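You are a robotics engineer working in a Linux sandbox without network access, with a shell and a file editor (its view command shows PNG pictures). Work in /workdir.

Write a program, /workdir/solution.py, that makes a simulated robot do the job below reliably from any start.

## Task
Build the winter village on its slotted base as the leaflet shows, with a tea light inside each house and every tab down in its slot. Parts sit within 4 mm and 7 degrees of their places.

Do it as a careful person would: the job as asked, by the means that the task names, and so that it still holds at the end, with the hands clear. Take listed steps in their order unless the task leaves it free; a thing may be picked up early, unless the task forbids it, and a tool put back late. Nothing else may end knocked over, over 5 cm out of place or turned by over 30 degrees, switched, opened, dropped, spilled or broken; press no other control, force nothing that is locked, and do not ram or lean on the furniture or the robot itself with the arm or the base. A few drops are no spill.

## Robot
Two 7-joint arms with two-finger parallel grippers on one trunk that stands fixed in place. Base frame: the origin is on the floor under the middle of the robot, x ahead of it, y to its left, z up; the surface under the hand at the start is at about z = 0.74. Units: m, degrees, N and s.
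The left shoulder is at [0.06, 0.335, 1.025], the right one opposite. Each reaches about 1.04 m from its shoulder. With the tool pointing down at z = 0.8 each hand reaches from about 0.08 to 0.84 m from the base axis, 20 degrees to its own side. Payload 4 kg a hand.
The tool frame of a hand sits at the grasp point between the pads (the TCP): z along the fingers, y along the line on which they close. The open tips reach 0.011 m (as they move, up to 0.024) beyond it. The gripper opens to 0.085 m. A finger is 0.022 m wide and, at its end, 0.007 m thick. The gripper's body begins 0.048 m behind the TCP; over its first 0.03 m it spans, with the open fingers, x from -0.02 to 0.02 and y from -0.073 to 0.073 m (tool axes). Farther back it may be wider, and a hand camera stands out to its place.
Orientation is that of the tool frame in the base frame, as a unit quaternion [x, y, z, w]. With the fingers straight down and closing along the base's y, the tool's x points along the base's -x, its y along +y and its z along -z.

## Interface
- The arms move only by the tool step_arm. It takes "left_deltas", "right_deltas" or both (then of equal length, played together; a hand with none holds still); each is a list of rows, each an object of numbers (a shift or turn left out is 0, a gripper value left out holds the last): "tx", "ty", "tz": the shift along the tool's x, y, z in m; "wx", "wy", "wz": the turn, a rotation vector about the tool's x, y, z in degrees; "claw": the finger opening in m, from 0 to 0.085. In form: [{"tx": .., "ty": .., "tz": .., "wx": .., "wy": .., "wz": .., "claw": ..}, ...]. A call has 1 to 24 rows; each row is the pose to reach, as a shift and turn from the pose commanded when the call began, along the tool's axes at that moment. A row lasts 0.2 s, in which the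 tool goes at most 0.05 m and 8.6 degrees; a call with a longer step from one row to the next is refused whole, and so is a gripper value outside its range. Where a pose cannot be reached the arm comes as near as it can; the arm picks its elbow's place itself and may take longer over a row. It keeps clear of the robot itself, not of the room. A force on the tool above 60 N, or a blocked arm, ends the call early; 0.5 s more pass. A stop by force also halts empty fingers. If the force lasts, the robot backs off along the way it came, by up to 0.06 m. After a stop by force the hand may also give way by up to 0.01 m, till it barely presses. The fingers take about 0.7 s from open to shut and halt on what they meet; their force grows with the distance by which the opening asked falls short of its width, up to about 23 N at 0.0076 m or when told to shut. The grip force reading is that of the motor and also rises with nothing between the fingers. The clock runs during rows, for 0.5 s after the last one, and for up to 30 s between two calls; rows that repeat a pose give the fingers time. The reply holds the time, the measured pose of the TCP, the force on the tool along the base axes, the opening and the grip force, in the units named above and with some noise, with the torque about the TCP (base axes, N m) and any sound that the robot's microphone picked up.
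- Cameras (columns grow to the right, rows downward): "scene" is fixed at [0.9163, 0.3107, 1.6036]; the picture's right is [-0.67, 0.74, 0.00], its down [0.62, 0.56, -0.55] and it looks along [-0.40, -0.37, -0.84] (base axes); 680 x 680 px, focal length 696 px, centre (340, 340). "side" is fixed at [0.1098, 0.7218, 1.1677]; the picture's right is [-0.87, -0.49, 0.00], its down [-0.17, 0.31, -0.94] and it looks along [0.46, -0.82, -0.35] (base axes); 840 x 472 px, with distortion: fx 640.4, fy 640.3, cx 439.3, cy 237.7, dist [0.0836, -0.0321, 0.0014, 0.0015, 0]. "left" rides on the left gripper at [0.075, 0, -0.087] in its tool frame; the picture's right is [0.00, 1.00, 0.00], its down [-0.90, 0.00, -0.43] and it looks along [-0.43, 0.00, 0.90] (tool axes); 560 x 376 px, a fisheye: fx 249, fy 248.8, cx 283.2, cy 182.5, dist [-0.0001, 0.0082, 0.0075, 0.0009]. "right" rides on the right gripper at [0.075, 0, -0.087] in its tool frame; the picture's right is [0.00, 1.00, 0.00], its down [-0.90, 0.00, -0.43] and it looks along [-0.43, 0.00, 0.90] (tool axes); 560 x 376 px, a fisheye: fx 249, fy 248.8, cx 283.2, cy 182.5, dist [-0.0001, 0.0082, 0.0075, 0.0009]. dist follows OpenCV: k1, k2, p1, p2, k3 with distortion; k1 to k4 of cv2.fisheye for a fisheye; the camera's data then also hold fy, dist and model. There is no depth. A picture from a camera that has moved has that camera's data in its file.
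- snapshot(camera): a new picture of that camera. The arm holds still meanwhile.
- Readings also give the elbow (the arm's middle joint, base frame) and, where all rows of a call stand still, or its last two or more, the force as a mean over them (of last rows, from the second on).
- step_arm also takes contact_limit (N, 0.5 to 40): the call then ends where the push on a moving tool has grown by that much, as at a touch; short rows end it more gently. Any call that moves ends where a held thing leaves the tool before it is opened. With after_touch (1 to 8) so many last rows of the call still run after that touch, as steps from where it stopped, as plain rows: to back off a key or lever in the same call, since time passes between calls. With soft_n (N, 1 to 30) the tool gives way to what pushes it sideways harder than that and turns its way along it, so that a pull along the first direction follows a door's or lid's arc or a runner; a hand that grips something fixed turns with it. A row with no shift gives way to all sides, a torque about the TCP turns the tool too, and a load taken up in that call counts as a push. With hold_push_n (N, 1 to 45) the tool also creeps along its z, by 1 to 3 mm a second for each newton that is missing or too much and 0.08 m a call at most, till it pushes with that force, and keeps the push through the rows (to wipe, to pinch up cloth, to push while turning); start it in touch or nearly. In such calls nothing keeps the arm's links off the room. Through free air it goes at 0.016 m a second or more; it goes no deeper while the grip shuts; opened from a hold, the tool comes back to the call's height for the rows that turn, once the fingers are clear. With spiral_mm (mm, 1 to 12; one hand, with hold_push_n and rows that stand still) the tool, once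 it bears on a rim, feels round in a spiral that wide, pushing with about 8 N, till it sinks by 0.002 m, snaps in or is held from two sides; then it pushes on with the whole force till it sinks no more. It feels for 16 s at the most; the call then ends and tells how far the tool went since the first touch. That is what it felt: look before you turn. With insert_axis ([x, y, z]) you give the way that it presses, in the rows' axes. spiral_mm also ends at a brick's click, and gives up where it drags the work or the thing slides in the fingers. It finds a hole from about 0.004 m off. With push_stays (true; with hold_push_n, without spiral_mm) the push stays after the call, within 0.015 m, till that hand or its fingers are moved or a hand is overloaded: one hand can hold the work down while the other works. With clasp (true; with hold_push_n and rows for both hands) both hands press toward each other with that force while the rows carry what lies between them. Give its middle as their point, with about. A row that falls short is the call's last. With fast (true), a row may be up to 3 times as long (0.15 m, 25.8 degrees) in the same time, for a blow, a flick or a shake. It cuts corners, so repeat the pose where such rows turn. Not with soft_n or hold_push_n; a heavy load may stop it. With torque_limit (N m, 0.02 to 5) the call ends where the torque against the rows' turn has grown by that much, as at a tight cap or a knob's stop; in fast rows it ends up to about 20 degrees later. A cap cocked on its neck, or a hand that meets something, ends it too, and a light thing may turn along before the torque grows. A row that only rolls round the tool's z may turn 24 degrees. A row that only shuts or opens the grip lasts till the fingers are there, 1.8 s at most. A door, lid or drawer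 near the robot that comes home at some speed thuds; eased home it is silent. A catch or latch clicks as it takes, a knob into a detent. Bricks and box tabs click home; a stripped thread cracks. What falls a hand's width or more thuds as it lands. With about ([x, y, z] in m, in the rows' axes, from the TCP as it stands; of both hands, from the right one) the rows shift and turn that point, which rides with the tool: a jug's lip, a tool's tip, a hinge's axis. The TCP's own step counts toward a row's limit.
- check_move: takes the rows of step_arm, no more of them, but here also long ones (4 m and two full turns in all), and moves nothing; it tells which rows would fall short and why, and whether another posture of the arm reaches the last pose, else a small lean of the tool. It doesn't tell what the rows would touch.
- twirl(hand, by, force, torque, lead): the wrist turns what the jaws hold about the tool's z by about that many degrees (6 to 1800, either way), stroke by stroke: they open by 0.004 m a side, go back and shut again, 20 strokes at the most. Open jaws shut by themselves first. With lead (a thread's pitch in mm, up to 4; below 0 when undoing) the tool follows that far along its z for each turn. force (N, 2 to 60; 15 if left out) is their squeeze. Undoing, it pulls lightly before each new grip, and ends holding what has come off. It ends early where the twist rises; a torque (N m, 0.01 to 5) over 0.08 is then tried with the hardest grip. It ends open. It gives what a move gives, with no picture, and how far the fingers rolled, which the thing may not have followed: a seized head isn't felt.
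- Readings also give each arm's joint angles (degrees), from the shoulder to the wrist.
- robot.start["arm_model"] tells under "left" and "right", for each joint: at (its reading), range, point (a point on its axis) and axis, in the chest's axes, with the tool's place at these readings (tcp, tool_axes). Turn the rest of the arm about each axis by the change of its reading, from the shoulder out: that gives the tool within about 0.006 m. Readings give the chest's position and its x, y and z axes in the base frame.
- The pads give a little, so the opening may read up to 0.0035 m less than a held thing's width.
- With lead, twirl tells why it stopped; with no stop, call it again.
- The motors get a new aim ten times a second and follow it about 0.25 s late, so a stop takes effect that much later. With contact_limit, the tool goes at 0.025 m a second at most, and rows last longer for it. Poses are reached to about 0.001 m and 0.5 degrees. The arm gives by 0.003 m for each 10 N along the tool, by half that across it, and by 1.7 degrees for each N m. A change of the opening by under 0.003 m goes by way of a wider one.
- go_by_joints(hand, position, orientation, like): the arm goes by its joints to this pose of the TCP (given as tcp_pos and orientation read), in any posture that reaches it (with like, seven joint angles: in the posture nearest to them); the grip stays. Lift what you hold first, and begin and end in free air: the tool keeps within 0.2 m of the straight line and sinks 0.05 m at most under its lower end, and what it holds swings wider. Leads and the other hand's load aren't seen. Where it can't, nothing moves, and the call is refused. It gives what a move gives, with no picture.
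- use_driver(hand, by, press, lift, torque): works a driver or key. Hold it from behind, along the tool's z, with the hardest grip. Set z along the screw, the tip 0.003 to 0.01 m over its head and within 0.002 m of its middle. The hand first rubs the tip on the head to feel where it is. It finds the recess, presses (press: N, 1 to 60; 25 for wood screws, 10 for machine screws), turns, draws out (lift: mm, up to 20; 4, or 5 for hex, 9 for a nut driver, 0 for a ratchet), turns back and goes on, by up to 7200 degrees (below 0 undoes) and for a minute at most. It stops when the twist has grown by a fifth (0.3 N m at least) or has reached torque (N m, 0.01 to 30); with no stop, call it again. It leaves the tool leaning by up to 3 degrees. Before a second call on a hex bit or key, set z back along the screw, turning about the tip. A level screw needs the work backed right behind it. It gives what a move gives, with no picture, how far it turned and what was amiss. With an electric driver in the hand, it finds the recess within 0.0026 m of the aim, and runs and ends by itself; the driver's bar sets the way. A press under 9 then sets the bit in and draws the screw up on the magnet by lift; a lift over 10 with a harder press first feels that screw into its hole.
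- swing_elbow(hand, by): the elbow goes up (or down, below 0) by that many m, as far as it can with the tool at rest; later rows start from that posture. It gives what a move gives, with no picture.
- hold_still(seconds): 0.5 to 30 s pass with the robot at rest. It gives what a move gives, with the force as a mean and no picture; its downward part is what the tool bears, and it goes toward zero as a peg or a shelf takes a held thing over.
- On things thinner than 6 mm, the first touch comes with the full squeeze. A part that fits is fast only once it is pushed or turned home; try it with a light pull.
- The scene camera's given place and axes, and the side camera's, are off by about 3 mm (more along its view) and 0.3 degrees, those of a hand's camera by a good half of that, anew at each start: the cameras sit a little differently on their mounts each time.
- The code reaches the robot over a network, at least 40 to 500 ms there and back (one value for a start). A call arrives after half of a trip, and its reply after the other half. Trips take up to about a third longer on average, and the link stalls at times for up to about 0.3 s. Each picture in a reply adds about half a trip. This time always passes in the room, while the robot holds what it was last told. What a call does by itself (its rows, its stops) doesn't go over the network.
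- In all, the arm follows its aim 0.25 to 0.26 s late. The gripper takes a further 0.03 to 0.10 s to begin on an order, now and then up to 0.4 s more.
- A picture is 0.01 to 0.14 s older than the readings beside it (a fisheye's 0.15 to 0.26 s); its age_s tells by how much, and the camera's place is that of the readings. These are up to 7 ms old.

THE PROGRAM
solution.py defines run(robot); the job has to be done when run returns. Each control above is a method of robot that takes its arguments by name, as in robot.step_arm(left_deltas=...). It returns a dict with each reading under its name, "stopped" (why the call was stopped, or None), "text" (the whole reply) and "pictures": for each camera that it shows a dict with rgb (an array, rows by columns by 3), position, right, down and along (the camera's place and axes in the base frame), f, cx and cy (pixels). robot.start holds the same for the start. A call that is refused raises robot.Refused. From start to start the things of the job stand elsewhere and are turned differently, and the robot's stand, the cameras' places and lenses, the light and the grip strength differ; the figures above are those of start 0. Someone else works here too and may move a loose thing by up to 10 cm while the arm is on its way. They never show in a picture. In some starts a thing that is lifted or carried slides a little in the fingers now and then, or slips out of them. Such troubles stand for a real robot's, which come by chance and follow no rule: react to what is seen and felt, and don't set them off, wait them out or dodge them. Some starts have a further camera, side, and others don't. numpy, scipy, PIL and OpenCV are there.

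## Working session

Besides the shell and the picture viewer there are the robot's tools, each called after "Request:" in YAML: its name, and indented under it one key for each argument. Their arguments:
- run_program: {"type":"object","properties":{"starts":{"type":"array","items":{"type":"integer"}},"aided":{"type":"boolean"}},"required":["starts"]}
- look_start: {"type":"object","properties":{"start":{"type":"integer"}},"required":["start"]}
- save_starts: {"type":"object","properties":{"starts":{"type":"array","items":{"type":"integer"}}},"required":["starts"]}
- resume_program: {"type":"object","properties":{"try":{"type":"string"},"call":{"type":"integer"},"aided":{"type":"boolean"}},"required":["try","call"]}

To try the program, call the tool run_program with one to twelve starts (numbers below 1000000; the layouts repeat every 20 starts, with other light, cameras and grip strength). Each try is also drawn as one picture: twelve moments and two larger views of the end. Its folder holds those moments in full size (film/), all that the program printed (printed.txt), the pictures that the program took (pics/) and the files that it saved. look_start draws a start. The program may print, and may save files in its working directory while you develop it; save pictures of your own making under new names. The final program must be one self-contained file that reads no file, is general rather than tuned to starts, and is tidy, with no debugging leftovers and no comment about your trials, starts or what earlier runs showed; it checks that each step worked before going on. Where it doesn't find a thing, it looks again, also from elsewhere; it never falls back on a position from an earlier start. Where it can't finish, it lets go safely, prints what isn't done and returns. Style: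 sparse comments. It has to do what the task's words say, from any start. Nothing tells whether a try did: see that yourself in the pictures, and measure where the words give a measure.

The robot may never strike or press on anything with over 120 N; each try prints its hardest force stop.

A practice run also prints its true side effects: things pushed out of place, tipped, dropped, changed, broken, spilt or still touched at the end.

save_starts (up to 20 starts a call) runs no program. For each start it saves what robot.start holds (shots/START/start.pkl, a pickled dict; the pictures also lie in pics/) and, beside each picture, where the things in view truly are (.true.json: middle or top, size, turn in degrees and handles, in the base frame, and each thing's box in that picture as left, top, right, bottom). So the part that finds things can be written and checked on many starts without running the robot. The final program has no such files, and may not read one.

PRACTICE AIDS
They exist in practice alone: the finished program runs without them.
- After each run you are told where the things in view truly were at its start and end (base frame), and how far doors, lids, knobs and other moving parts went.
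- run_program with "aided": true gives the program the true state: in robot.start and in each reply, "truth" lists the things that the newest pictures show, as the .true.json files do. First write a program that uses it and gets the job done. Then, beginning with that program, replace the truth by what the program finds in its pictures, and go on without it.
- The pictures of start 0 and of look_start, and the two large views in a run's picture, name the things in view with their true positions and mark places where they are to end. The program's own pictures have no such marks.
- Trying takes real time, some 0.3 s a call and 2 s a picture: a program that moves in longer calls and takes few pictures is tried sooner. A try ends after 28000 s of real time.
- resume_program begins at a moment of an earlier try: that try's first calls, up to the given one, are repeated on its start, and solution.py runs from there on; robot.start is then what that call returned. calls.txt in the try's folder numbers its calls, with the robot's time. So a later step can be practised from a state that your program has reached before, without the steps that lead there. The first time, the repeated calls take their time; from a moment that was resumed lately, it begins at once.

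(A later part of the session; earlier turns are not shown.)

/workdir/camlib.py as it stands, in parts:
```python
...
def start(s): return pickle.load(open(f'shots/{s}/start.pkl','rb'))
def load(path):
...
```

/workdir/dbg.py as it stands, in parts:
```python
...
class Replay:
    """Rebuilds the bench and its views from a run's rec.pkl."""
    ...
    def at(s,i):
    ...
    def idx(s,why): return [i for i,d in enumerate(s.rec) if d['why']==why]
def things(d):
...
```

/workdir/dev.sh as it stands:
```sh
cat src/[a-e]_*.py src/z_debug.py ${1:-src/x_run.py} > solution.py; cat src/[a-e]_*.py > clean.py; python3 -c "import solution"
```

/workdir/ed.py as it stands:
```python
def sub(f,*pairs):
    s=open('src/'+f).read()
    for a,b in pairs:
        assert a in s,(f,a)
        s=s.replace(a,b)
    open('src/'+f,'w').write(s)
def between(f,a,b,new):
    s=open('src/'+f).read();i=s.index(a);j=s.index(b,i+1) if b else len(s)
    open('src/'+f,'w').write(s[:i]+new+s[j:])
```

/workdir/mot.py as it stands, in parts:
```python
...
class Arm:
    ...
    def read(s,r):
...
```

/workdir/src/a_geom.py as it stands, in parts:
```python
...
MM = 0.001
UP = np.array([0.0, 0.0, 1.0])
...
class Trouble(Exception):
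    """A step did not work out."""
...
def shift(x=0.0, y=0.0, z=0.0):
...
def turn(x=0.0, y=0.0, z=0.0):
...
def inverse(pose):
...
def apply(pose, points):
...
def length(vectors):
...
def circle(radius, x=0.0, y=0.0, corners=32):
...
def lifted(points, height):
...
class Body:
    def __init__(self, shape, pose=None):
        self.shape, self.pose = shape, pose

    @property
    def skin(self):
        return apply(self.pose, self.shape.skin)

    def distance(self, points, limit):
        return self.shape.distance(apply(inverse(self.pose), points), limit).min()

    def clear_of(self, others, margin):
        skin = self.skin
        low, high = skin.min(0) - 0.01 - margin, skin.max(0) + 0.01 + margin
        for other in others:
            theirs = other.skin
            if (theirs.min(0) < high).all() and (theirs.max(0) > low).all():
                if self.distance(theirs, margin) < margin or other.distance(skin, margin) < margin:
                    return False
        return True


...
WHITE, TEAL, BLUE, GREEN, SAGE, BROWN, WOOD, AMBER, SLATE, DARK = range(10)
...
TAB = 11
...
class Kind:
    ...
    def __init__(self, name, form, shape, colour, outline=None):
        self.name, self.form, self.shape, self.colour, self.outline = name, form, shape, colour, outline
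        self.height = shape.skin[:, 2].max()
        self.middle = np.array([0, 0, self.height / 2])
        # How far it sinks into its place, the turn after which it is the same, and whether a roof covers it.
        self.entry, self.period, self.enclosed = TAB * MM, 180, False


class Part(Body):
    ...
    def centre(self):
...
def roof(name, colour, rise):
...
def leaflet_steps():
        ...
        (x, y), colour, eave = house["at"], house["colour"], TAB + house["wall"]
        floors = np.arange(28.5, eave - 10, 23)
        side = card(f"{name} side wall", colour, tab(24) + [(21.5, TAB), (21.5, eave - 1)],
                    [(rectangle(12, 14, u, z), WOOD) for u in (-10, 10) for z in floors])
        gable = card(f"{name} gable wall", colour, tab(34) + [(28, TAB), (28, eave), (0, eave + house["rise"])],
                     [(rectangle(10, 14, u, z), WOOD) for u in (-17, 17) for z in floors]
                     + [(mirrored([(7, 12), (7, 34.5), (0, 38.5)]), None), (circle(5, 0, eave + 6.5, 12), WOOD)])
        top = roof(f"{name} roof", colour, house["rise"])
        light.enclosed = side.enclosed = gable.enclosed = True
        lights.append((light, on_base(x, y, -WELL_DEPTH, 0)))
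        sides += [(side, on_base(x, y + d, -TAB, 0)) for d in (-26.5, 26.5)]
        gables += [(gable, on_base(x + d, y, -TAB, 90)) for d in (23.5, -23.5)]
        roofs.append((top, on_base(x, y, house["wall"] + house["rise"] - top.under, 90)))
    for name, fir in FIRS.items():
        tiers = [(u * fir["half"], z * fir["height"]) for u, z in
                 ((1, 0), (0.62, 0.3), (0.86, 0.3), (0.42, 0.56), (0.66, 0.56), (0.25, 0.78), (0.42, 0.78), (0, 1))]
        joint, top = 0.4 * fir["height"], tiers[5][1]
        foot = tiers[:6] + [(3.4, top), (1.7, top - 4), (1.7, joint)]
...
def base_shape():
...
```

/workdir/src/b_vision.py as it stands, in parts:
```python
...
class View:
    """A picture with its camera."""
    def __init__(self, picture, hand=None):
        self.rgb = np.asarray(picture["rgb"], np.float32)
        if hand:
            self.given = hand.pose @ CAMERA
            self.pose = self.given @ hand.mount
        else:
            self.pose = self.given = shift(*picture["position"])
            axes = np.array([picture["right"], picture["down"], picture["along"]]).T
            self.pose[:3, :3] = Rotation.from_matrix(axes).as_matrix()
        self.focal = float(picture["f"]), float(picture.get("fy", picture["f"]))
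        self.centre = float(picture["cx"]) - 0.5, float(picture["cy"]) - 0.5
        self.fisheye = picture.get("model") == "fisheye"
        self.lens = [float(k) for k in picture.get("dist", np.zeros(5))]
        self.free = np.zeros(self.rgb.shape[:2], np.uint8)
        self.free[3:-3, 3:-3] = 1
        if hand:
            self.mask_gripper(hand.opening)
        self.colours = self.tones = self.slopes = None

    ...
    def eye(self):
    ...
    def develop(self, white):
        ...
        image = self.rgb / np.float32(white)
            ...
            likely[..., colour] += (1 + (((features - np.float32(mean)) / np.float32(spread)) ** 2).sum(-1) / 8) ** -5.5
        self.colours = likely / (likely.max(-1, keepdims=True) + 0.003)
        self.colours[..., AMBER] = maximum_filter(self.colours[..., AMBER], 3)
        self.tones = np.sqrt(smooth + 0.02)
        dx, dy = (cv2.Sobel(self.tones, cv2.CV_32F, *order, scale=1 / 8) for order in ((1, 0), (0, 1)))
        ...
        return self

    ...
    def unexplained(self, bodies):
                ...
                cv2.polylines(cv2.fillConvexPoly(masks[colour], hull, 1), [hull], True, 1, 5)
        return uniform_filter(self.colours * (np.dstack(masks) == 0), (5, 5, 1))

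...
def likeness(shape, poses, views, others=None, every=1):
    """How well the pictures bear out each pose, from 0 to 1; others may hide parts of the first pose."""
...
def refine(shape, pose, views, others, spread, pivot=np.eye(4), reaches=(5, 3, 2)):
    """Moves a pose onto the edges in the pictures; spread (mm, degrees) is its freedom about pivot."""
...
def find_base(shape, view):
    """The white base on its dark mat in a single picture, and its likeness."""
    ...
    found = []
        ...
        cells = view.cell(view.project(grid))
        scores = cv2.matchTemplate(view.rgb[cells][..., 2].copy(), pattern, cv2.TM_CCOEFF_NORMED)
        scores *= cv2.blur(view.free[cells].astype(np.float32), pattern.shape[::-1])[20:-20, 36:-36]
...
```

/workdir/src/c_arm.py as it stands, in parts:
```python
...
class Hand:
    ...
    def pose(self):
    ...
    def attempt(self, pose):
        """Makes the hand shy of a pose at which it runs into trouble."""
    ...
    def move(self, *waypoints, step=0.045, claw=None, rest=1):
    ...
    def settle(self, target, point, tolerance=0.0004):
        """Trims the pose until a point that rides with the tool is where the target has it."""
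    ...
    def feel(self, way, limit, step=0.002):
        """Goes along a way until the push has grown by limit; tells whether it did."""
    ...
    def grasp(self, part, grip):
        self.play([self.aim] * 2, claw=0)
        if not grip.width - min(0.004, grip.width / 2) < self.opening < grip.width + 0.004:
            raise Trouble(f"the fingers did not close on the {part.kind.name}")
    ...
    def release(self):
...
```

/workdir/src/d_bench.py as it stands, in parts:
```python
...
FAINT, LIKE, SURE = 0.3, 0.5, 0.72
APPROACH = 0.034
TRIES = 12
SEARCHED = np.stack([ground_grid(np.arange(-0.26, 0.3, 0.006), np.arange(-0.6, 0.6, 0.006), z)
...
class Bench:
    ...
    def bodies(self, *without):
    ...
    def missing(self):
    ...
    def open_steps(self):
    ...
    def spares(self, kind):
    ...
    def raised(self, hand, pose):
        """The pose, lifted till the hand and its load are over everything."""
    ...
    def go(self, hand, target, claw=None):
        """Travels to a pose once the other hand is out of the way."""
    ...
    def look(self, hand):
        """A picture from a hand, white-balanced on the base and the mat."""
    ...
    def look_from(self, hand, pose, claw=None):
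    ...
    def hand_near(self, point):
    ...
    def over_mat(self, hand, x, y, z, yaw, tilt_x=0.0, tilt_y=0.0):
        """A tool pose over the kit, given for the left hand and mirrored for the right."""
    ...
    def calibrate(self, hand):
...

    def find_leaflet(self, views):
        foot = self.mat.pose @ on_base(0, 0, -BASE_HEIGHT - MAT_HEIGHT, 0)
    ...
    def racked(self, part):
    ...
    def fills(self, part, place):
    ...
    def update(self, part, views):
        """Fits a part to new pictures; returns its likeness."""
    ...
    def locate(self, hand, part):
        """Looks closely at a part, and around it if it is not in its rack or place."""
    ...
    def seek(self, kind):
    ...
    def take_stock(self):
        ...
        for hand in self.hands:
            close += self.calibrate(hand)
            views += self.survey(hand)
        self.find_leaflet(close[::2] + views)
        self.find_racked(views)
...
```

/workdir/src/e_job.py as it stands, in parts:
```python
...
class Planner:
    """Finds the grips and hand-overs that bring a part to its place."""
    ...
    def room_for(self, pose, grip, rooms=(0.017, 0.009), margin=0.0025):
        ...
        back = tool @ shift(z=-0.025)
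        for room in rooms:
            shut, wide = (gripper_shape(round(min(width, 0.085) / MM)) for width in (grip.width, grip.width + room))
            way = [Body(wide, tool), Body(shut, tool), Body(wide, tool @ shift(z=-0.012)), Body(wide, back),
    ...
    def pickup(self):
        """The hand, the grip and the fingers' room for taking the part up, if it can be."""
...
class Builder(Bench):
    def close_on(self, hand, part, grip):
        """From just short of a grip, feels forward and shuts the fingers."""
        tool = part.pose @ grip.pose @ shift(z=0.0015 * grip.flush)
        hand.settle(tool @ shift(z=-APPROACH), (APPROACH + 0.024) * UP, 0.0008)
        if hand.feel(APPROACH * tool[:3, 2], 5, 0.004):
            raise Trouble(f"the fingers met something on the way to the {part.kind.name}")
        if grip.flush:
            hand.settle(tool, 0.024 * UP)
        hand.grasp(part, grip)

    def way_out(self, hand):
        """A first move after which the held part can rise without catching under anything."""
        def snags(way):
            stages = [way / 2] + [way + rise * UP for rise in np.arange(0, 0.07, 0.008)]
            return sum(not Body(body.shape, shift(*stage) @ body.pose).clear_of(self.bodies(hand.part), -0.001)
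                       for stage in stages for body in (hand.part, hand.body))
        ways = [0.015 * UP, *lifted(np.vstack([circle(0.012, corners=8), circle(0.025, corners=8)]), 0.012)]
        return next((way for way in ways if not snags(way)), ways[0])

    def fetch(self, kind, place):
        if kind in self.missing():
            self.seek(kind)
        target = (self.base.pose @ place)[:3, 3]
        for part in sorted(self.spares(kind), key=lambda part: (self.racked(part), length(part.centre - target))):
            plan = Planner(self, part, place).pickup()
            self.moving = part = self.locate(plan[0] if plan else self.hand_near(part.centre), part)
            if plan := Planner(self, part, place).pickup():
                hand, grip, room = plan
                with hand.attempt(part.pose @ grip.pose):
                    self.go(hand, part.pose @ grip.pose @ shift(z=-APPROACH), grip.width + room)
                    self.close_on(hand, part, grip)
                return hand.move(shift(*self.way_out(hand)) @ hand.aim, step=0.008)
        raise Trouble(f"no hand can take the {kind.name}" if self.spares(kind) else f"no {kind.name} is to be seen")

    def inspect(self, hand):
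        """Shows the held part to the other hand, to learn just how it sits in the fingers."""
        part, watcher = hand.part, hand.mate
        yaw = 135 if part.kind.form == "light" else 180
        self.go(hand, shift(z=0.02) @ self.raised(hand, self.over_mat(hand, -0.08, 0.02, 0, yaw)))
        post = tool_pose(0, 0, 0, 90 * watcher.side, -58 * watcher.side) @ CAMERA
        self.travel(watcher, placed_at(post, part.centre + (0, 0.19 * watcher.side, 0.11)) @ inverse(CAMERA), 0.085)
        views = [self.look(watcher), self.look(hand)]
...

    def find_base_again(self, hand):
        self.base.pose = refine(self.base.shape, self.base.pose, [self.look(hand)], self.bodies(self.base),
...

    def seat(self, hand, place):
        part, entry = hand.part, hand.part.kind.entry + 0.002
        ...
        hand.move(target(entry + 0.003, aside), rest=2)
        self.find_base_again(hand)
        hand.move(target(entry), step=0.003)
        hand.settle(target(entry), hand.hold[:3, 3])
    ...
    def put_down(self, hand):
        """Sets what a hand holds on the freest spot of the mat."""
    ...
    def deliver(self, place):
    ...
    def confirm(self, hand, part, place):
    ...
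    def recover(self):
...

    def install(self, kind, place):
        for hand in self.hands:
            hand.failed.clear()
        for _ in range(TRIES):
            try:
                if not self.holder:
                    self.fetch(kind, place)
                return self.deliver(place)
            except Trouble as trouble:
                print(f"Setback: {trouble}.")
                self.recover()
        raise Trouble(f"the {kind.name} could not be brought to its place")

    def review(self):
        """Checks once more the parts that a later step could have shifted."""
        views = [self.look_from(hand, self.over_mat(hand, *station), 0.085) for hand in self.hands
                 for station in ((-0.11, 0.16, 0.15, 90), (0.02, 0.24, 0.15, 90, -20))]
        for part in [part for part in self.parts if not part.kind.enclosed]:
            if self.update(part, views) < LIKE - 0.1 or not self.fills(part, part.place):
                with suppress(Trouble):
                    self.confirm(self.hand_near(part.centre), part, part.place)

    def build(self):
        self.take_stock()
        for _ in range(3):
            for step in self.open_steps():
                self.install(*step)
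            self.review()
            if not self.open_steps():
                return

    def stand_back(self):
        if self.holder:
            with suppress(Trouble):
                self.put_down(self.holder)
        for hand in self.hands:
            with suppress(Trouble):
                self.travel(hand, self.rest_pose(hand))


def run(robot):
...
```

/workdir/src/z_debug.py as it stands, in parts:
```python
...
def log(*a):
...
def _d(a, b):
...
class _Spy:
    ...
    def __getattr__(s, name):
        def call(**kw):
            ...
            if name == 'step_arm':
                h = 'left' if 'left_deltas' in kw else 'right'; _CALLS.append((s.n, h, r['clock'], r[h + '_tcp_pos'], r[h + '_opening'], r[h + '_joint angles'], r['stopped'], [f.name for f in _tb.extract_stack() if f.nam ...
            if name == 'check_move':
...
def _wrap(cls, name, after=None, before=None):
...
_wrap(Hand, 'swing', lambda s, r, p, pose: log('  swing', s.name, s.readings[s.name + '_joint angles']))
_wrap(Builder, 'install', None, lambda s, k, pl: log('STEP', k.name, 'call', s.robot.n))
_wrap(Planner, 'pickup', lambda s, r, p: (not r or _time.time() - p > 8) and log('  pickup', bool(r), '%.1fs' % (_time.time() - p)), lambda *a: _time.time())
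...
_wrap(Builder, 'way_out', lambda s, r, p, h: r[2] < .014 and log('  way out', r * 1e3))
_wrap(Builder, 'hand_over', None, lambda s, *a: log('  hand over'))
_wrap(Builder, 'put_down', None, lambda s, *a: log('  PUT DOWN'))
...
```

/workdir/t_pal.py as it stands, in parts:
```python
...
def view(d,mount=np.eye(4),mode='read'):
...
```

View /workdir/v/a.png

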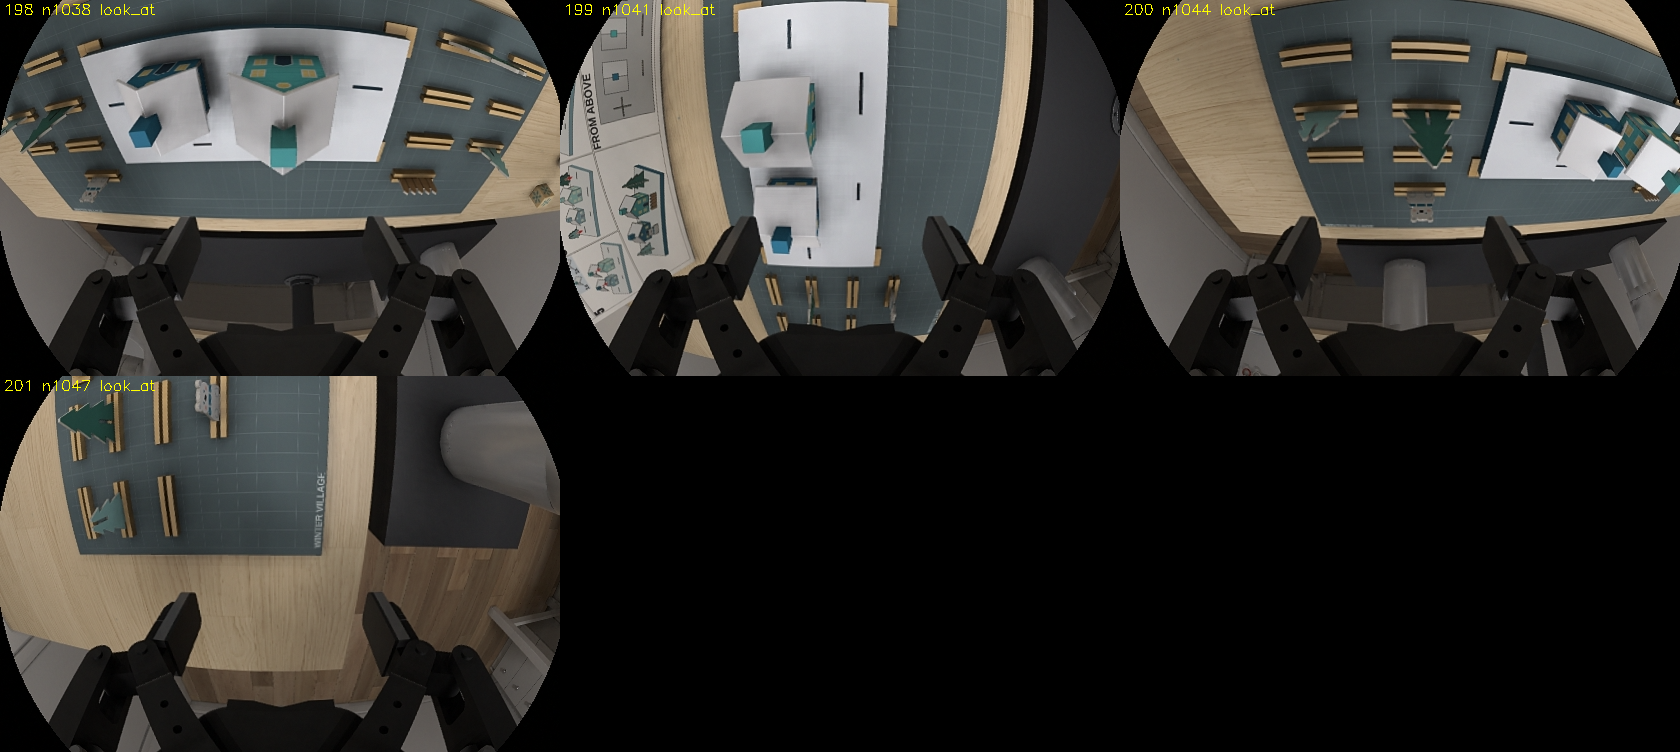

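```bash
cd /workdir; cat > fk.py <<'E'
from dbg import *
S=pickle.load(open('shots/0/start.pkl','rb'))
def fk(name,q):
    m=S['arm_model'][name];T=np.eye(4);pts=[]
    for a,p,ax,x in zip(m['at'],m['point'],m['axis'],q):
        pts.append(apply(T,p));T=T@shift(*p)@turn(*(np.array(ax)*(x-a)))@shift(*-np.array(p))
    pts.append(apply(T,m['tcp']))
    return np.array(pts)+S['chest position']
E
python3 - <<'E'
from fk import *
print(S['arm_model']['left']['range'])
for c in pickle.load(open('runs/015_start43/calls.pkl','rb')):
    if 1039<c[0]<1062: print(c[0],c[1],c[2],(fk(c[1],c[5])[[1,3,5,7]]*1e3).round().astype(int).tolist())
E
ls runs/015_start43 runs/015_start43/film; grep -n -i -E 'moved|someone|person' runs/015_start43/*.txt | head; ls runs/015_start43/pics | wc -l;  ls runs/015_start43/pics | sed -n 398,410p
```

```text
[[-175.0, 175.0], [-126.0, 126.0], [-175.0, 175.0], [2.0, 145.0], [-175.0, 175.0], [-117.0, 117.0], [-175.0, 175.0]]
1040 left 2470.8 [[59, 335, 1025], [355, 378, 1321], [417, 86, 1221], [416, 84, 912]]
1043 left 2477.6 [[58, 335, 1025], [339, 468, 1308], [601, 335, 1197], [484, 335, 911]]
1046 left 2484.0 [[55, 330, 1025], [53, 606, 1342], [283, 432, 1218], [283, 432, 909]]
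1049 left 2494.4 [[56, 334, 1025], [286, 591, 1265], [517, 412, 1149], [471, 412, 843]]
1050 left 2495.8 [[56, 334, 1025], [286, 590, 1266], [518, 411, 1152], [472, 411, 846]]
1051 left 2498.5 [[56, 334, 1025], [296, 597, 1248], [513, 411, 1117], [467, 411, 811]]
1052 left 2500.5 [[56, 334, 1025], [294, 598, 1250], [511, 410, 1119], [469, 411, 812]]
1053 left 2502.7 [[56, 334, 1025], [290, 594, 1258], [512, 409, 1133], [467, 410, 827]]
1055 left 2508.1 [[57, 334, 1025], [231, 477, 1380], [445, 279, 1262], [418, 280, 953]]
1056 left 2509.6 [[57, 334, 1025], [231, 477, 1380], [445, 279, 1262], [418, 280, 953]]
1057 left 2512.1 [[57, 334, 1025], [215, 474, 1389], [447, 280, 1303], [421, 280, 994]]
1058 right 2513.4 [[56, -334, 1025], [164, -446, 1416], [420, -465, 1234], [420, -310, 966]]
1059 right 2515.8 [[56, -334, 1025], [151, -439, 1421], [420, -478, 1262], [420, -323, 994]]
1061 left 2519.2 [[56, 334, 1025], [222, 504, 1372], [406, 301, 1218], [405, 299, 909]]
runs/015_start43:
calls.pkl
calls.txt
film
film.png
log.txt
pics
printed.txt
rec.pkl
solution.py

runs/015_start43/film:
00_0s.png
01_92s.png
02_160s.png
03_340s.png
04_549s.png
05_944s.png
06_1171s.png
07_1601s.png
08_1974s.png
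09_2741s.png
10_3200s.png
11_3664s.png
530
645_left.png
649_left.json
649_left.png
652_left.json
652_left.png
656_left.json
656_left.png
667_right.json
667_right.png
668_left.json
668_left.png
675_left.json
675_left.png
```

```bash
cd /workdir; python3 - <<'E'
from dbg import *
import glob
R=Replay('015_start43')
for n in (1047,1062,1107):
    d=next(d for d in R.rec if d['n']==n)
    print(n,[(t['name'][:12],np.round(np.array(t['centre'])*1e3).astype(int).tolist(),t['tilt']) for t in things(d) if 'teal' in t['name'] or 'light' in t['name']])
# things that moved although they were not the part being handled
for run in sorted(glob.glob('runs/01[0-5]_*')):
    try: rec=pickle.load(open(run+'/rec.pkl','rb'))
    except Exception: continue
    steps=[(int(l.split()[-1]),l.split('STEP ')[1].split(' call')[0]) for l in open(run+'/log.txt') if 'STEP' in l and 'call' in l]
    last={};out=[]
    for d in rec:
        for t in things(d):
            c=np.array(t['centre']);k=t['name']
            if k in last and length(c-last[k][0])>.025:
                cur={s for n,s in steps if last[k][1]-1<=n<=d['n']}|set([s for n,s in steps if n<=last[k][1]][-1:])
                if not any(all(w in k for w in s.split()) for s in cur): out.append((k,last[k][1],d['n'],((c-last[k][0])*1e3).round().astype(int).tolist(),sorted(cur)[:2]))
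            last[k]=(c,d['n'])
    print(run,out[:6])
E
```

```text
1047 [('battery tea ', [465, 46, 778], 0), ('teal gable w', [489, 46, 801], 0), ('teal side wa', [466, 20, 788], 0), ('teal gable w', [442, 47, 801], 0), ('teal side wa', [467, 73, 788], 0), ('teal chimney', [467, 46, 841], 0), ('battery tea ', [466, 143, 778], 0)]
1062 [('battery tea ', [464, 52, 778], 0), ('teal gable w', [492, 56, 808], 17), ('teal side wa', [464, 25, 788], 0), ('teal gable w', [438, 54, 809], 13), ('teal side wa', [464, 78, 788], 0), ('teal chimney', [464, 109, 807], 76), ('battery tea ', [465, 148, 778], 0)]
1107 [('battery tea ', [464, 52, 778], 0), ('teal gable w', [492, 56, 808], 17), ('teal side wa', [464, 25, 788], 0), ('teal gable w', [436, 55, 809], 15), ('teal side wa', [465, 78, 788], 0), ('teal chimney', [464, 108, 807], 75), ('battery tea ', [466, 148, 778], 0)]
runs/010_start5 [('blue gable wall', 5, 5, [-119, -440, 0], []), ('blue side wall', 5, 5, [60, 640, 0], []), ('teal gable wall', 5, 5, [60, -100, 0], []), ('teal side wall', 5, 5, [0, 100, 0], []), ('battery tea light', 5, 5, [-26, 444, 0], []), ('blue gable wall', 5, 7, [119, 440, 0], [])]
runs/011_start2 [('blue gable wall', 5, 5, [-120, -440, 0], []), ('blue side wall', 5, 5, [60, 640, 0], []), ('teal gable wall', 5, 5, [60, -100, 0], []), ('teal side wall', 5, 5, [0, 100, 0], []), ('battery tea light', 5, 5, [275, -310, -3], []), ('blue gable wall', 5, 7, [120, 440, 0], [])]
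runs/011_start32 [('blue gable wall', 5, 5, [-119, -440, 0], []), ('blue side wall', 5, 5, [60, 640, 0], []), ('teal gable wall', 5, 5, [60, -100, 0], []), ('teal side wall', 5, 5, [0, 100, 0], []), ('battery tea light', 5, 5, [-319, 95, 2], []), ('blue gable wall', 5, 7, [119, 440, 0], [])]
runs/011_start37 [('blue gable wall', 5, 5, [-119, -440, 0], []), ('blue side wall', 5, 5, [60, 640, 0], []), ('teal gable wall', 5, 5, [60, -100, 0], []), ('teal side wall', 5, 5, [0, 100, 0], []), ('battery tea light', 5, 5, [-354, 318, 0], []), ('blue gable wall', 5, 7, [119, 440, 0], [])]
runs/011_start8 [('blue gable wall', 5, 5, [-119, -440, 0], []), ('blue side wall', 5, 5, [60, 640, 0], []), ('teal gable wall', 5, 5, [60, -100, 0], []), ('teal side wall', 5, 5, [0, 100, 0], []), ('battery tea light', 5, 5, [-5, 83, 0], []), ('blue gable wall', 5, 7, [119, 440, 0], [])]
runs/013_start0 [('blue gable wall', 5, 5, [-119, -440, 0], []), ('blue side wall', 5, 5, [60, 640, 0], []), ('teal gable wall', 5, 5, [60, -100, 0], []), ('teal side wall', 5, 5, [0, 100, 0], []), ('battery tea light', 5, 5, [77, -215, 4], []), ('blue gable wall', 5, 7, [119, 440, 0], [])]
runs/013_start17 [('blue gable wall', 5, 5, [-120, -440, 0], []), ('blue side wall', 5, 5, [60, 640, 0], []), ('teal gable wall', 5, 5, [60, -100, 0], []), ('teal side wall', 5, 5, [0, 100, 0], []), ('battery tea light', 5, 5, [-354, 318, 0], []), ('blue gable wall', 5, 7, [120, 440, 0], [])]
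runs/013_start3 [('blue gable wall', 5, 5, [-120, -440, 0], []), ('blue side wall', 5, 5, [60, 640, 0], []), ('teal gable wall', 5, 5, [60, -100, 0], []), ('teal side wall', 5, 5, [0, 100, 0], []), ('battery tea light', 5, 5, [-2, 447, 0], []), ('blue gable wall', 5, 7, [120, 440, 0], [])]
runs/013_start9 [('blue gable wall', 5, 5, [-119, -440, 0], []), ('blue side wall', 5, 5, [60, 640, 0], []), ('teal gable wall', 5, 5, [60, -100, 0], []), ('teal side wall', 5, 5, [0, 100, 0], []), ('battery tea light', 5, 5, [45, 321, 4], []), ('blue gable wall', 5, 7, [119, 440, 0], [])]
runs/014_start0 [('blue gable wall', 5, 5, [-119, -440, 0], []), ('blue side wall', 5, 5, [60, 640, 0], []), ('teal gable wall', 5, 5, [60, -100, 0], []), ('teal side wall', 5, 5, [0, 100, 0], []), ('battery tea light', 5, 5, [77, -215, 4], []), ('blue gable wall', 5, 7, [119, 440, 0], [])]
runs/014_start12 [('blue gable wall', 5, 5, [-120, -440, 0], []), ('blue side wall', 5, 5, [60, 640, 0], []), ('teal gable wall', 5, 5, [60, -100, 0], []), ('teal side wall', 5, 5, [0, 100, 0], []), ('battery tea light', 5, 5, [-319, 95, 2], []), ('blue gable wall', 5, 7, [120, 440, 0], [])]
runs/014_start13 [('blue gable wall', 5, 5, [-119, -440, 0], []), ('blue side wall', 5, 5, [60, 640, 0], []), ('teal gable wall', 5, 5, [60, -100, 0], []), ('teal side wall', 5, 5, [0, 100, 0], []), ('battery tea light', 5, 5, [-25, -96, -3], []), ('blue gable wall', 5, 7, [119, 440, 0], [])]
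runs/014_start17 [('blue gable wall', 5, 5, [-120, -440, 0], []), ('blue side wall', 5, 5, [60, 640, 0], []), ('teal gable wall', 5, 5, [60, -100, 0], []), ('teal side wall', 5, 5, [0, 100, 0], []), ('battery tea light', 5, 5, [-354, 318, 0], []), ('blue gable wall', 5, 7, [120, 440, 0], [])]
runs/014_start18 [('blue gable wall', 5, 5, [-120, -440, 0], []), ('blue side wall', 5, 5, [60, 640, 0], []), ('teal gable wall', 5, 5, [60, -100, 0], []), ('teal side wall', 5, 5, [0, 100, 0], []), ('battery tea light', 5, 5, [309, 88, 0], []), ('blue gable wall', 5, 7, [120, 440, 0], [])]
runs/014_start2 [('blue gable wall', 5, 5, [-120, -440, 0], []), ('blue side wall', 5, 5, [60, 640, 0], []), ('teal gable wall', 5, 5, [60, -100, 0], []), ('teal side wall', 5, 5, [0, 100, 0], []), ('battery tea light', 5, 5, [275, -310, -3], []), ('blue gable wall', 5, 7, [120, 440, 0], [])]
runs/015_start41 [('blue gable wall', 5, 5, [-120, -440, 0], []), ('blue side wall', 5, 5, [60, 640, 0], []), ('teal gable wall', 5, 5, [60, -100, 0], []), ('teal side wall', 5, 5, [0, 100, 0], []), ('battery tea light', 5, 5, [-69, 175, -4], []), ('blue gable wall', 5, 7, [120, 440, 0], [])]
runs/015_start43 [('blue gable wall', 5, 5, [-120, -440, 0], []), ('blue side wall', 5, 5, [60, 640, 0], []), ('teal gable wall', 5, 5, [60, -100, 0], []), ('teal side wall', 5, 5, [0, 100, 0], []), ('battery tea light', 5, 5, [-2, 447, 0], []), ('blue gable wall', 5, 7, [120, 440, 0], [])]
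runs/015_start44 [('blue gable wall', 5, 5, [-119, -440, 0], []), ('blue side wall', 5, 5, [60, 640, 0], []), ('teal gable wall', 5, 5, [60, -100, 0], []), ('teal side wall', 5, 5, [0, 100, 0], []), ('battery tea light', 5, 5, [-21, -234, 0], []), ('blue gable wall', 5, 7, [119, 440, 0], [])]
runs/015_start46 [('blue gable wall', 5, 5, [-119, -440, 0], []), ('blue side wall', 5, 5, [60, 640, 0], []), ('teal gable wall', 5, 5, [60, -100, 0], []), ('teal side wall', 5, 5, [0, 100, 0], []), ('battery tea light', 5, 5, [-100, -202, -4], []), ('blue gable wall', 5, 7, [119, 440, 0], [])]
runs/015_start47 [('blue gable wall', 5, 5, [-119, -440, 0], []), ('blue side wall', 5, 5, [60, 640, 0], []), ('teal gable wall', 5, 5, [60, -100, 0], []), ('teal side wall', 5, 5, [0, 100, 0], []), ('battery tea light', 5, 5, [-63, 300, 0], []), ('blue gable wall', 5, 7, [119, 440, 0], [])]
runs/015_start50 [('blue gable wall', 5, 5, [-120, -440, 0], []), ('blue side wall', 5, 5, [60, 640, 0], []), ('teal gable wall', 5, 5, [60, -100, 0], []), ('teal side wall', 5, 5, [0, 100, 0], []), ('battery tea light', 5, 5, [-27, 620, 0], []), ('blue gable wall', 5, 7, [120, 440, 0], [])]
runs/015_start51 [('blue gable wall', 5, 5, [-119, -440, 0], []), ('blue side wall', 5, 5, [60, 640, 0], []), ('teal gable wall', 5, 5, [60, -100, 0], []), ('teal side wall', 5, 5, [0, 100, 0], []), ('battery tea light', 5, 5, [-21, -227, -3], []), ('blue gable wall', 5, 7, [119, 440, 0], [])]
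runs/015_start54 [('blue gable wall', 5, 5, [-119, -440, 0], []), ('blue side wall', 5, 5, [60, 640, 0], []), ('teal gable wall', 5, 5, [60, -100, 0], []), ('teal side wall', 5, 5, [0, 100, 0], []), ('battery tea light', 5, 5, [-19, 396, 0], []), ('blue gable wall', 5, 7, [119, 440, 0], [])]
runs/015_start55 [('blue gable wall', 5, 5, [-120, -440, 0], []), ('blue side wall', 5, 5, [60, 640, 0], []), ('teal gable wall', 5, 5, [60, -100, 0], []), ('teal side wall', 5, 5, [0, 100, 0], []), ('battery tea light', 5, 5, [-35, -162, -3], []), ('blue gable wall', 5, 7, [120, 440, 0], [])]
```

```bash
cd /workdir; cat > moved.py <<'E'
from dbg import *
import glob,sys
for run in sorted(glob.glob('runs/'+sys.argv[1]+'_*')):
    try: rec=pickle.load(open(run+'/rec.pkl','rb'))
    except Exception: continue
    L=open(run+'/log.txt').read().split('\n')
    closes=[int(l.split('call ')[1].split()[0]) for l in L if ' closed ' in l and 'call ' in l]
    steps=[(int(l.split()[-1]),l.split('STEP ')[1].split(' call')[0]) for l in L if 'STEP' in l and 'call' in l]
    known={};out=[]
    for d in rec:
        for t in things(d):
            c=np.array(t['centre']);k=t['name'];K=known.setdefault(k,[])
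            j=min(range(len(K)),key=lambda j:length(K[j][0]-c),default=None)
            if j is None or (length(K[j][0]-c)>.025 and len(K)<(2 if 'wall' in k or 'light' in k else 1)): K.append((c,d['n']));continue
            if length(c-K[j][0])>.025:
                held={[s for n,s in steps if n<=m][-1] for m in [m for m in closes if K[j][1]<m<=d['n']]+[m for m in closes if m<=K[j][1]][-1:]}
                if not any(all(w in k for w in s.split()) for s in held): out.append((k[:14],K[j][1],d['n'],((c-K[j][0])*1e3).round().astype(int).tolist()))
            K[j]=(c,d['n'])
    out=[o for o in out if 'wall' not in o[0] and ('tea ' not in o[0] or o[1]<130)]
    if out: print(run[5:],out[:4])
E
python3 moved.py '01[3-5]' | cut -c1-260
```

```text
013_start17 [('blue gable wal', 665, 665, [-47, 0, 0]), ('blue gable wal', 665, 666, [47, 0, 0]), ('blue gable wal', 666, 666, [-47, 0, 0]), ('blue gable wal', 666, 673, [47, 0, 0])]
013_start3 [('blue gable wal', 553, 553, [-47, 0, 0]), ('blue gable wal', 553, 554, [47, 0, 0]), ('blue gable wal', 554, 554, [-47, 0, 0]), ('blue gable wal', 554, 565, [47, 0, 0])]
013_start9 [('blue gable wal', 580, 580, [-47, 0, 0]), ('blue gable wal', 580, 581, [47, 0, 0]), ('blue gable wal', 581, 581, [-47, 0, 0]), ('blue gable wal', 581, 588, [47, 0, 0])]
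014_start0 [('blue gable wal', 611, 611, [-48, 0, 0]), ('blue gable wal', 611, 612, [48, 0, 0]), ('blue gable wal', 612, 612, [-48, 0, 0]), ('blue gable wal', 612, 619, [48, 0, 0])]
014_start18 [('blue gable wal', 471, 471, [-47, 0, 0]), ('blue gable wal', 471, 472, [47, 0, 0]), ('blue gable wal', 472, 472, [-47, 0, 0]), ('blue gable wal', 472, 479, [47, 0, 0])]
014_start2 [('blue gable wal', 391, 391, [-48, 0, 0]), ('blue gable wal', 391, 392, [48, 0, 0]), ('blue gable wal', 392, 392, [-48, 0, 0]), ('blue gable wal', 392, 399, [48, 0, 0])]
015_start41 [('blue gable wal', 710, 710, [-46, 1, 0]), ('blue gable wal', 710, 714, [46, -1, 0]), ('blue gable wal', 714, 714, [-46, 1, 0]), ('blue gable wal', 714, 718, [46, -1, 0])]
015_start43 [('blue gable wal', 782, 782, [-47, 1, 0]), ('blue gable wal', 782, 783, [47, -1, 0]), ('blue gable wal', 783, 783, [-47, 1, 0]), ('blue gable wal', 783, 790, [47, -1, 0])]
015_start44 [('blue gable wal', 647, 647, [-47, 1, 0]), ('blue gable wal', 647, 648, [47, -1, 0]), ('blue gable wal', 648, 648, [-47, 1, 0]), ('blue gable wal', 648, 655, [47, -1, 0])]
015_start46 [('blue gable wal', 1047, 1047, [-47, 1, 0]), ('blue gable wal', 1047, 1050, [47, -1, 0]), ('blue gable wal', 1050, 1050, [-47, 1, 0]), ('blue gable wal', 1050, 1053, [47, -1, 0])]
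015_start47 [('blue gable wal', 692, 692, [-47, 1, 0]), ('blue gable wal', 692, 693, [47, -1, 0]), ('blue gable wal', 693, 693, [-47, 1, 0]), ('blue gable wal', 693, 700, [47, -1, 0])]
015_start50 [('battery tea li', 54, 66, [47, -18, 0]), ('blue gable wal', 1472, 1472, [-46, 1, 0]), ('blue gable wal', 1472, 1473, [46, -1, 0]), ('blue gable wal', 1473, 1473, [-46, 1, 0])]
015_start51 [('blue gable wal', 856, 856, [-47, 0, 0]), ('blue gable wal', 856, 860, [47, 0, 0]), ('blue gable wal', 860, 860, [-47, 0, 0]), ('blue gable wal', 860, 864, [47, 0, 0])]
015_start55 [('blue gable wal', 794, 794, [-47, 1, 0]), ('blue gable wal', 794, 798, [47, -1, 0]), ('blue gable wal', 798, 798, [-47, 1, 0]), ('blue gable wal', 798, 802, [47, -1, 0])]
```

```bash
cd /workdir; sed -i "s/'wall' not in o/' wal' not in o/" moved.py; python3 moved.py '01[0-5]' | cut -c1-260
```

```text
010_start5 [('battery tea li', 55, 66, [95, 212, 129]), ('battery tea li', 67, 73, [103, 74, -105]), ('battery tea li', 128, 128, [-100, -71, 116]), ('battery tea li', 128, 129, [100, 71, -116])]
011_start2 [('battery tea li', 56, 67, [65, -196, 129]), ('battery tea li', 68, 74, [102, 31, -106]), ('blue chimney r', 323, 333, [92, 151, 136]), ('blue chimney r', 334, 340, [102, 73, -65])]
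011_start32 [('battery tea li', 58, 68, [111, 54, 128]), ('battery tea li', 69, 75, [103, 34, -104]), ('teal chimney r', 373, 384, [45, -32, 135]), ('teal chimney r', 385, 391, [101, -65, -47])]
011_start37 [('battery tea li', 56, 66, [144, -187, 132]), ('battery tea li', 66, 66, [-144, 187, -132]), ('battery tea li', 66, 67, [144, -187, 132]), ('battery tea li', 67, 67, [-144, 187, -132])]
011_start8 [('battery tea li', 66, 66, [120, -127, 129]), ('battery tea li', 56, 67, [5, -83, 0]), ('battery tea li', 67, 73, [101, 31, -105]), ('battery tea li', 87, 97, [-102, -31, 114])]
014_start18 [('teal chimney r', 615, 627, [73, 34, -4])]
014_start2 [('teal chimney r', 940, 952, [0, 46, -31])]
015_start43 [('blue chimney r', 1047, 1062, [3, 82, -38]), ('blue chimney r', 1184, 1191, [-5, 35, -13])]
015_start50 [('battery tea li', 54, 66, [47, -18, 0])]
```

```bash
cd /workdir; cat > e1.py <<'E'
from ed import *
sub('c_arm.py',('''    @property
    def body(self):''','''    @property
    def load(self):
        return -self.readings[f"{self.name}_contact_force"][2]

    @property
    def body(self):'''),
('''        if not grip.width - min(0.004, grip.width / 2) < self.opening < grip.width + 0.004:''',
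'''        if abs(self.opening - grip.width) > min(0.004, 0.6 * grip.width):'''))
between('e_job.py','    def close_on(','    def inspect(','''    def close_on(self, hand, part, grip):
        """From just short of a grip, feels forward and shuts the fingers."""
        tool = part.pose @ grip.pose
        hand.settle(tool @ shift(z=-APPROACH), (APPROACH + 0.024) * UP, 0.0008)
        if hand.feel((APPROACH - 0.002 * grip.flush) * tool[:3, 2], 5, 0.004):
            raise Trouble(f"the fingers met something on the way to the {part.kind.name}")
        if grip.flush:
            hand.feel(0.009 * tool[:3, 2], 2.5, 0.001)
        hand.grasp(part, grip)

    def way_out(self, hand):
        """A first move after which the held part can rise without catching under another."""
        def snags(way):
            stages = [way / 2] + [way + rise * UP for rise in np.arange(0, 0.07, 0.008)]
            return any(not Body(body.shape, shift(*stage) @ body.pose).clear_of(others, -0.001)
                       for stage in stages for body in (hand.part, hand.body))
        others, ways = self.bodies(hand.part, self.base, self.mat), [0.015 * UP]
        if hand.part.clear_of([self.base, self.mat], -0.003):
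            ways += [*lifted(np.vstack([circle(0.012, corners=8), circle(0.025, corners=8)]), 0.012)]
        return next((way for way in ways if not snags(way)), ways[0])

    def lift_out(self, hand):
        start, name = hand.aim, hand.part.kind.name
        hand.move(shift(*self.way_out(hand)) @ start, step=0.008, rest=3)
        if hand.load > 3.5:
            hand.move(start, step=0.008)
            hand.release()
            raise Trouble(f"the {name} is stuck")

    def fetch(self, kind, place):
        target = (self.base.pose @ place)[:3, 3]
        for part in sorted(self.spares(kind), key=lambda part: (self.racked(part), length(part.centre - target))):
            plan = Planner(self, part, place).pickup()
            self.moving = part = self.locate(plan[0] if plan else self.hand_near(part.centre), part)
            if plan := Planner(self, part, place).pickup():
                hand, grip, room = plan
                with hand.attempt(part.pose @ grip.pose):
                    self.go(hand, part.pose @ grip.pose @ shift(z=-APPROACH), grip.width + room)
                    self.close_on(hand, part, grip)
                    return self.lift_out(hand)
        raise Trouble(f"no hand can take the {kind.name}" if self.spares(kind) else f"no {kind.name} is to be seen")

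''')
sub('e_job.py',('''        yaw = 135 if part.kind.form == "light" else 180
        self.go(hand, shift(z=0.02) @ self.raised(hand, self.over_mat(hand, -0.08, 0.02, 0, yaw)))
''','''        sight = np.array([0, 0.19 * watcher.side, 0.11])
        yaws = {"light": [135], "roof": [180], "card": [180, 135, 225]}[part.kind.form]
        stations = [shift(z=0.02) @ self.raised(hand, self.over_mat(hand, -0.08, 0.02, 0, yaw)) for yaw in yaws]
        self.go(hand, max(stations, key=lambda station: abs((station @ hand.hold)[:3, 1] @ sight)))
'''),('part.centre + (0, 0.19 * watcher.side, 0.11))','part.centre + sight)'),
('        self.find_base_again(hand)\n','        self.find_base_again([self.look(hand)])\n'),
('''        for room in rooms:
''','''        for room in rooms[-1:] if grip.flush else rooms:
'''))
between('e_job.py','    def find_base_again(','    def seat(','')
sub('d_bench.py',('''    def find_leaflet(''','''    def find_base_again(self, views):
        """Follows the base with what stands on it; if it has gone beyond its stops, so has the mat."""
        shape, others = self.base.shape, self.bodies(self.base)
        poses = [refine(shape, self.base.pose @ shift(x, y), views, others, [4, 4, 0.05, 0.01, 0.01, 1.5],
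                        reaches=(9, 4, 2)) for x, y in product((0, -0.009, 0.009), repeat=2)]
        scores = [likeness(shape, pose[None], views, others)[0] + 0.04 * (pose is poses[0]) for pose in poses]
        self.base.pose = poses[np.argmax(scores)]
        if length((self.base.pose - self.mat.pose)[:3, 3]) > 0.005:
            for body in [*filter(self.racked, self.parts), self.mat]:
                body.pose = self.base.pose @ inverse(self.mat.pose) @ body.pose
        for part in self.parts:
            if part.place is not None:
                part.pose = self.base.pose @ part.place

    def find_leaflet('''),('TRIES = 12','TRIES, ROUNDS = 5, 7'),
('''            close += self.calibrate(hand)''','''            close += self.calibrate(hand)[::2]'''),('close[::2] + views','close + views'))
between('e_job.py','    def install(','    def stand_back(','''    def install(self, kind, place):
        if kind in self.missing() and not self.holder:
            self.seek(kind)
        for part in self.spares(kind):
            if self.fills(part, place) and not self.holder:
                return self.confirm(self.hand_near(part.centre), part, place)
        if not self.holder:
            self.fetch(kind, place)
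        self.deliver(place)

    def persist(self, kind, place):
        """Tries a step a few times; tells whether it got done."""
        for hand in self.hands:
            hand.failed.clear()
        for _ in range(TRIES):
            try:
                self.install(kind, place)
                return True
            except Trouble as trouble:
                print(f"Setback: {trouble}.")
                self.recover()
        if self.holder:
            self.put_down(self.holder)
            self.recover()
        return False

    def enclosed(self, part):
        roofs = [roof for roof in self.parts if roof.kind.form == "roof" and roof is not part]
        return part.kind.form == "light" or any(length((roof.centre - part.centre)[:2]) < 0.032 for roof in roofs)

    def review(self):
        """Checks once more, from the top down, the parts that a later step could have shifted."""
        views = [self.look_from(hand, self.over_mat(hand, *station), 0.085) for hand in self.hands
                 for station in ((-0.11, 0.16, 0.15, 90), (0.02, 0.24, 0.15, 90, -20))]
        self.find_base_again(views)
        for part in sorted(self.parts, key=lambda part: -part.centre[2]):
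            if part.place is not None and not self.enclosed(part):
                if self.update(part, views) < LIKE - 0.1 or not self.fills(part, part.place):
                    with suppress(Trouble):
                        self.confirm(self.hand_near(part.centre), part, part.place)

    def build(self):
        self.take_stock()
        for _ in range(ROUNDS):
            for step in self.open_steps():
                if not self.persist(*step):
                    break
            self.review()
            if not self.open_steps():
                return

''')
sub('a_geom.py',('''        # How far it sinks into its place, the turn after which it is the same, and whether a roof covers it.
        self.entry, self.period, self.enclosed = TAB * MM, 180, False''','''        # How far it sinks into its place, and the turn after which it is the same.
        self.entry, self.period = TAB * MM, 180'''),('        light.enclosed = side.enclosed = gable.enclosed = True\n',''))
sub('z_debug.py',("_wrap(Builder, 'install'","_wrap(Builder, 'persist'"),("if f.name != 'g'][-7:-1]))","if f.name != 'g'][-7:-1], r[h + '_contact_force']))"),
("_wrap(Builder, 'hand_over'","_wrap(Bench, 'find_base_again', lambda s, r, p, v: length((p - s.base.pose)[:3, 3]) > .0025 and log('  BASE moved', _d(p, s.base.pose)), lambda s, v: s.base.pose)\n_wrap(Builder, 'hand_over'"))
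E
python3 e1.py && sh dev.sh && cat > t_b.py <<'E'
from dbg import *
import sys,time
for run in sys.argv[1:]:
    R=Replay(run);out=[];t0=time.time();I=R.idx('find_base_again')+R.idx('seat')
    for i in I:
        v=R.at(i);b=R.b;old=R.rec[min(i+1,len(R.rec)-1)]['base'];b.find_base_again([v])
        d=(b.base.pose-old)[:2,3]*1e3
        if length(d)>.4: out.append((R.rec[i]['n'],d.round(1).tolist(),[round(float(likeness(b.base.shape,p[None],[v],b.bodies(b.base))[0]),2) for p in (old,b.base.pose)]))
    print(run,len(I),'%.1fs'%((time.time()-t0)/len(I)),'drift %.1f'%max(length((d['base']-d['mat'])[:3,3])*1e3 for d in R.rec),out[:8])
E
python3 t_b.py 014_start0 014_start2 014_start12 014_start13 014_start17 014_start18 015_start46 015_start47 015_start51 015_start54 015_start41
```

```text
014_start0 16 0.4s drift 1.0 []
014_start2 20 0.4s drift 1.4 []
014_start12 1 0.4s drift 0.3 []Traceback (most recent call last):
  File "/workdir/t_b.py", line 9, in <module>
    print(run,len(I),'%.1fs'%((time.time()-t0)/len(I)),'drift %.1f'%max(length((d['base']-d['mat'])[:3,3])*1e3 for d in R.rec),out[:8])
                              ~~~~~~~~~~~~~~~~^~~~~~~
ZeroDivisionError: float division by zero
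```

```bash
cd /workdir; python3 t_b.py 014_start17 014_start18 015_start46 015_start47 015_start51 015_start54 015_start41 015_start44 015_start55
```

```text
014_start17 1 0.3s drift 0.4 []
014_start18 17 0.4s drift 1.4 []
015_start46 24 0.4s drift 12.7 [(219, [7.6, 0.2], [0.56, 0.92]), (244, [7.2, 0.1], [0.56, 0.91]), (270, [6.1, 0.2], [0.55, 0.93]), (338, [0.8, 0.2], [0.75, 0.9]), (376, [-2.3, 0.4], [0.68, 0.91]), (668, [9.4, -0.1], [0.48, 0.88]), (693, [9.5, -0.1], [0.46, 0.86]), (714, [9.8, -0.1], [0.47, 0.88])]
015_start47 19 0.3s drift 10.4 [(252, [4.3, 0.8], [0.62, 0.88]), (277, [0.5, 0.1], [0.79, 0.9])]
015_start51 20 0.4s drift 10.0 [(228, [4.6, 0.8], [0.64, 0.88]), (250, [2.4, 0.4], [0.69, 0.88]), (409, [0.7, 0.2], [0.79, 0.92]), (1861, [5.5, 0.1], [0.66, 0.83]), (1887, [4.7, 0.0], [0.64, 0.85])]
015_start54 7 0.4s drift 9.1 [(425, [8.3, -0.3], [0.53, 0.9]), (450, [7.9, -0.1], [0.54, 0.9]), (479, [6.6, 0.1], [0.55, 0.9]), (544, [3.5, 0.6], [0.61, 0.87])]
015_start41 19 0.4s drift 14.6 []
015_start44 20 0.4s drift 11.6 [(197, [4.8, 0.9], [0.63, 0.87]), (221, [2.7, 0.5], [0.64, 0.88]), (344, [4.6, 1.0], [0.65, 0.9])]
015_start55 17 0.4s drift 12.9 [(297, [4.7, 0.8], [0.62, 0.91]), (319, [3.1, 0.6], [0.64, 0.89])]
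```

```bash
cd /workdir; cat > e1.py <<'E'
from ed import *
sub('b_vision.py',('np.asarray(picture["rgb"], np.float32)','np.asarray(picture["rgb"])'),
('''        self.colours = likely / (likely.max(-1, keepdims=True) + 0.003)
        self.colours[..., AMBER] = maximum_filter(self.colours[..., AMBER], 3)
''','''        likely /= likely.max(-1, keepdims=True) + 0.003
        likely[..., AMBER] = maximum_filter(likely[..., AMBER], 3)
        self.colours = np.float16(likely)
'''),('uniform_filter(self.colours * (','uniform_filter(np.float32(self.colours) * ('),
('view.rgb[cells][..., 2].copy()','np.float32(view.rgb[cells][..., 2])'))
E
python3 e1.py && sh dev.sh && python3 t_m.py 015_start54 | cut -c1-250 | head -3; python3 - <<'E'
from dbg import *
for s in (0,7):
    S=pickle.load(open(f'shots/{s}/start.pkl','rb'))
    p,sc=find_base(base_shape(),View(S['pictures']['scene']));print(p[:3,3],sc,S['pictures']['scene']['rgb'].dtype)
E
```

```text
['VmHWM:\t  225992 kB\n', 'VmRSS:\t  225992 kB\n']
1.0467934608459473 ['VmHWM:\t  226620 kB\n', 'VmRSS:\t  226620 kB\n']
46.81156897544861 ['VmHWM:\t  263344 kB\n', 'VmRSS:\t  235580 kB\n'] [('teal roof', np.float64(0.85)), ('tea light', np.float64(0.83)), ('blue roof', np.float64(0.71)), ('tea light', np.float64(0.63)), ('tea light', np.float64(0.32))]
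[ 0.58 -0.01  0.77] 0.9266638284058417 uint8
[ 0.48 -0.06  0.76] 0.9048496116343964 uint8
```

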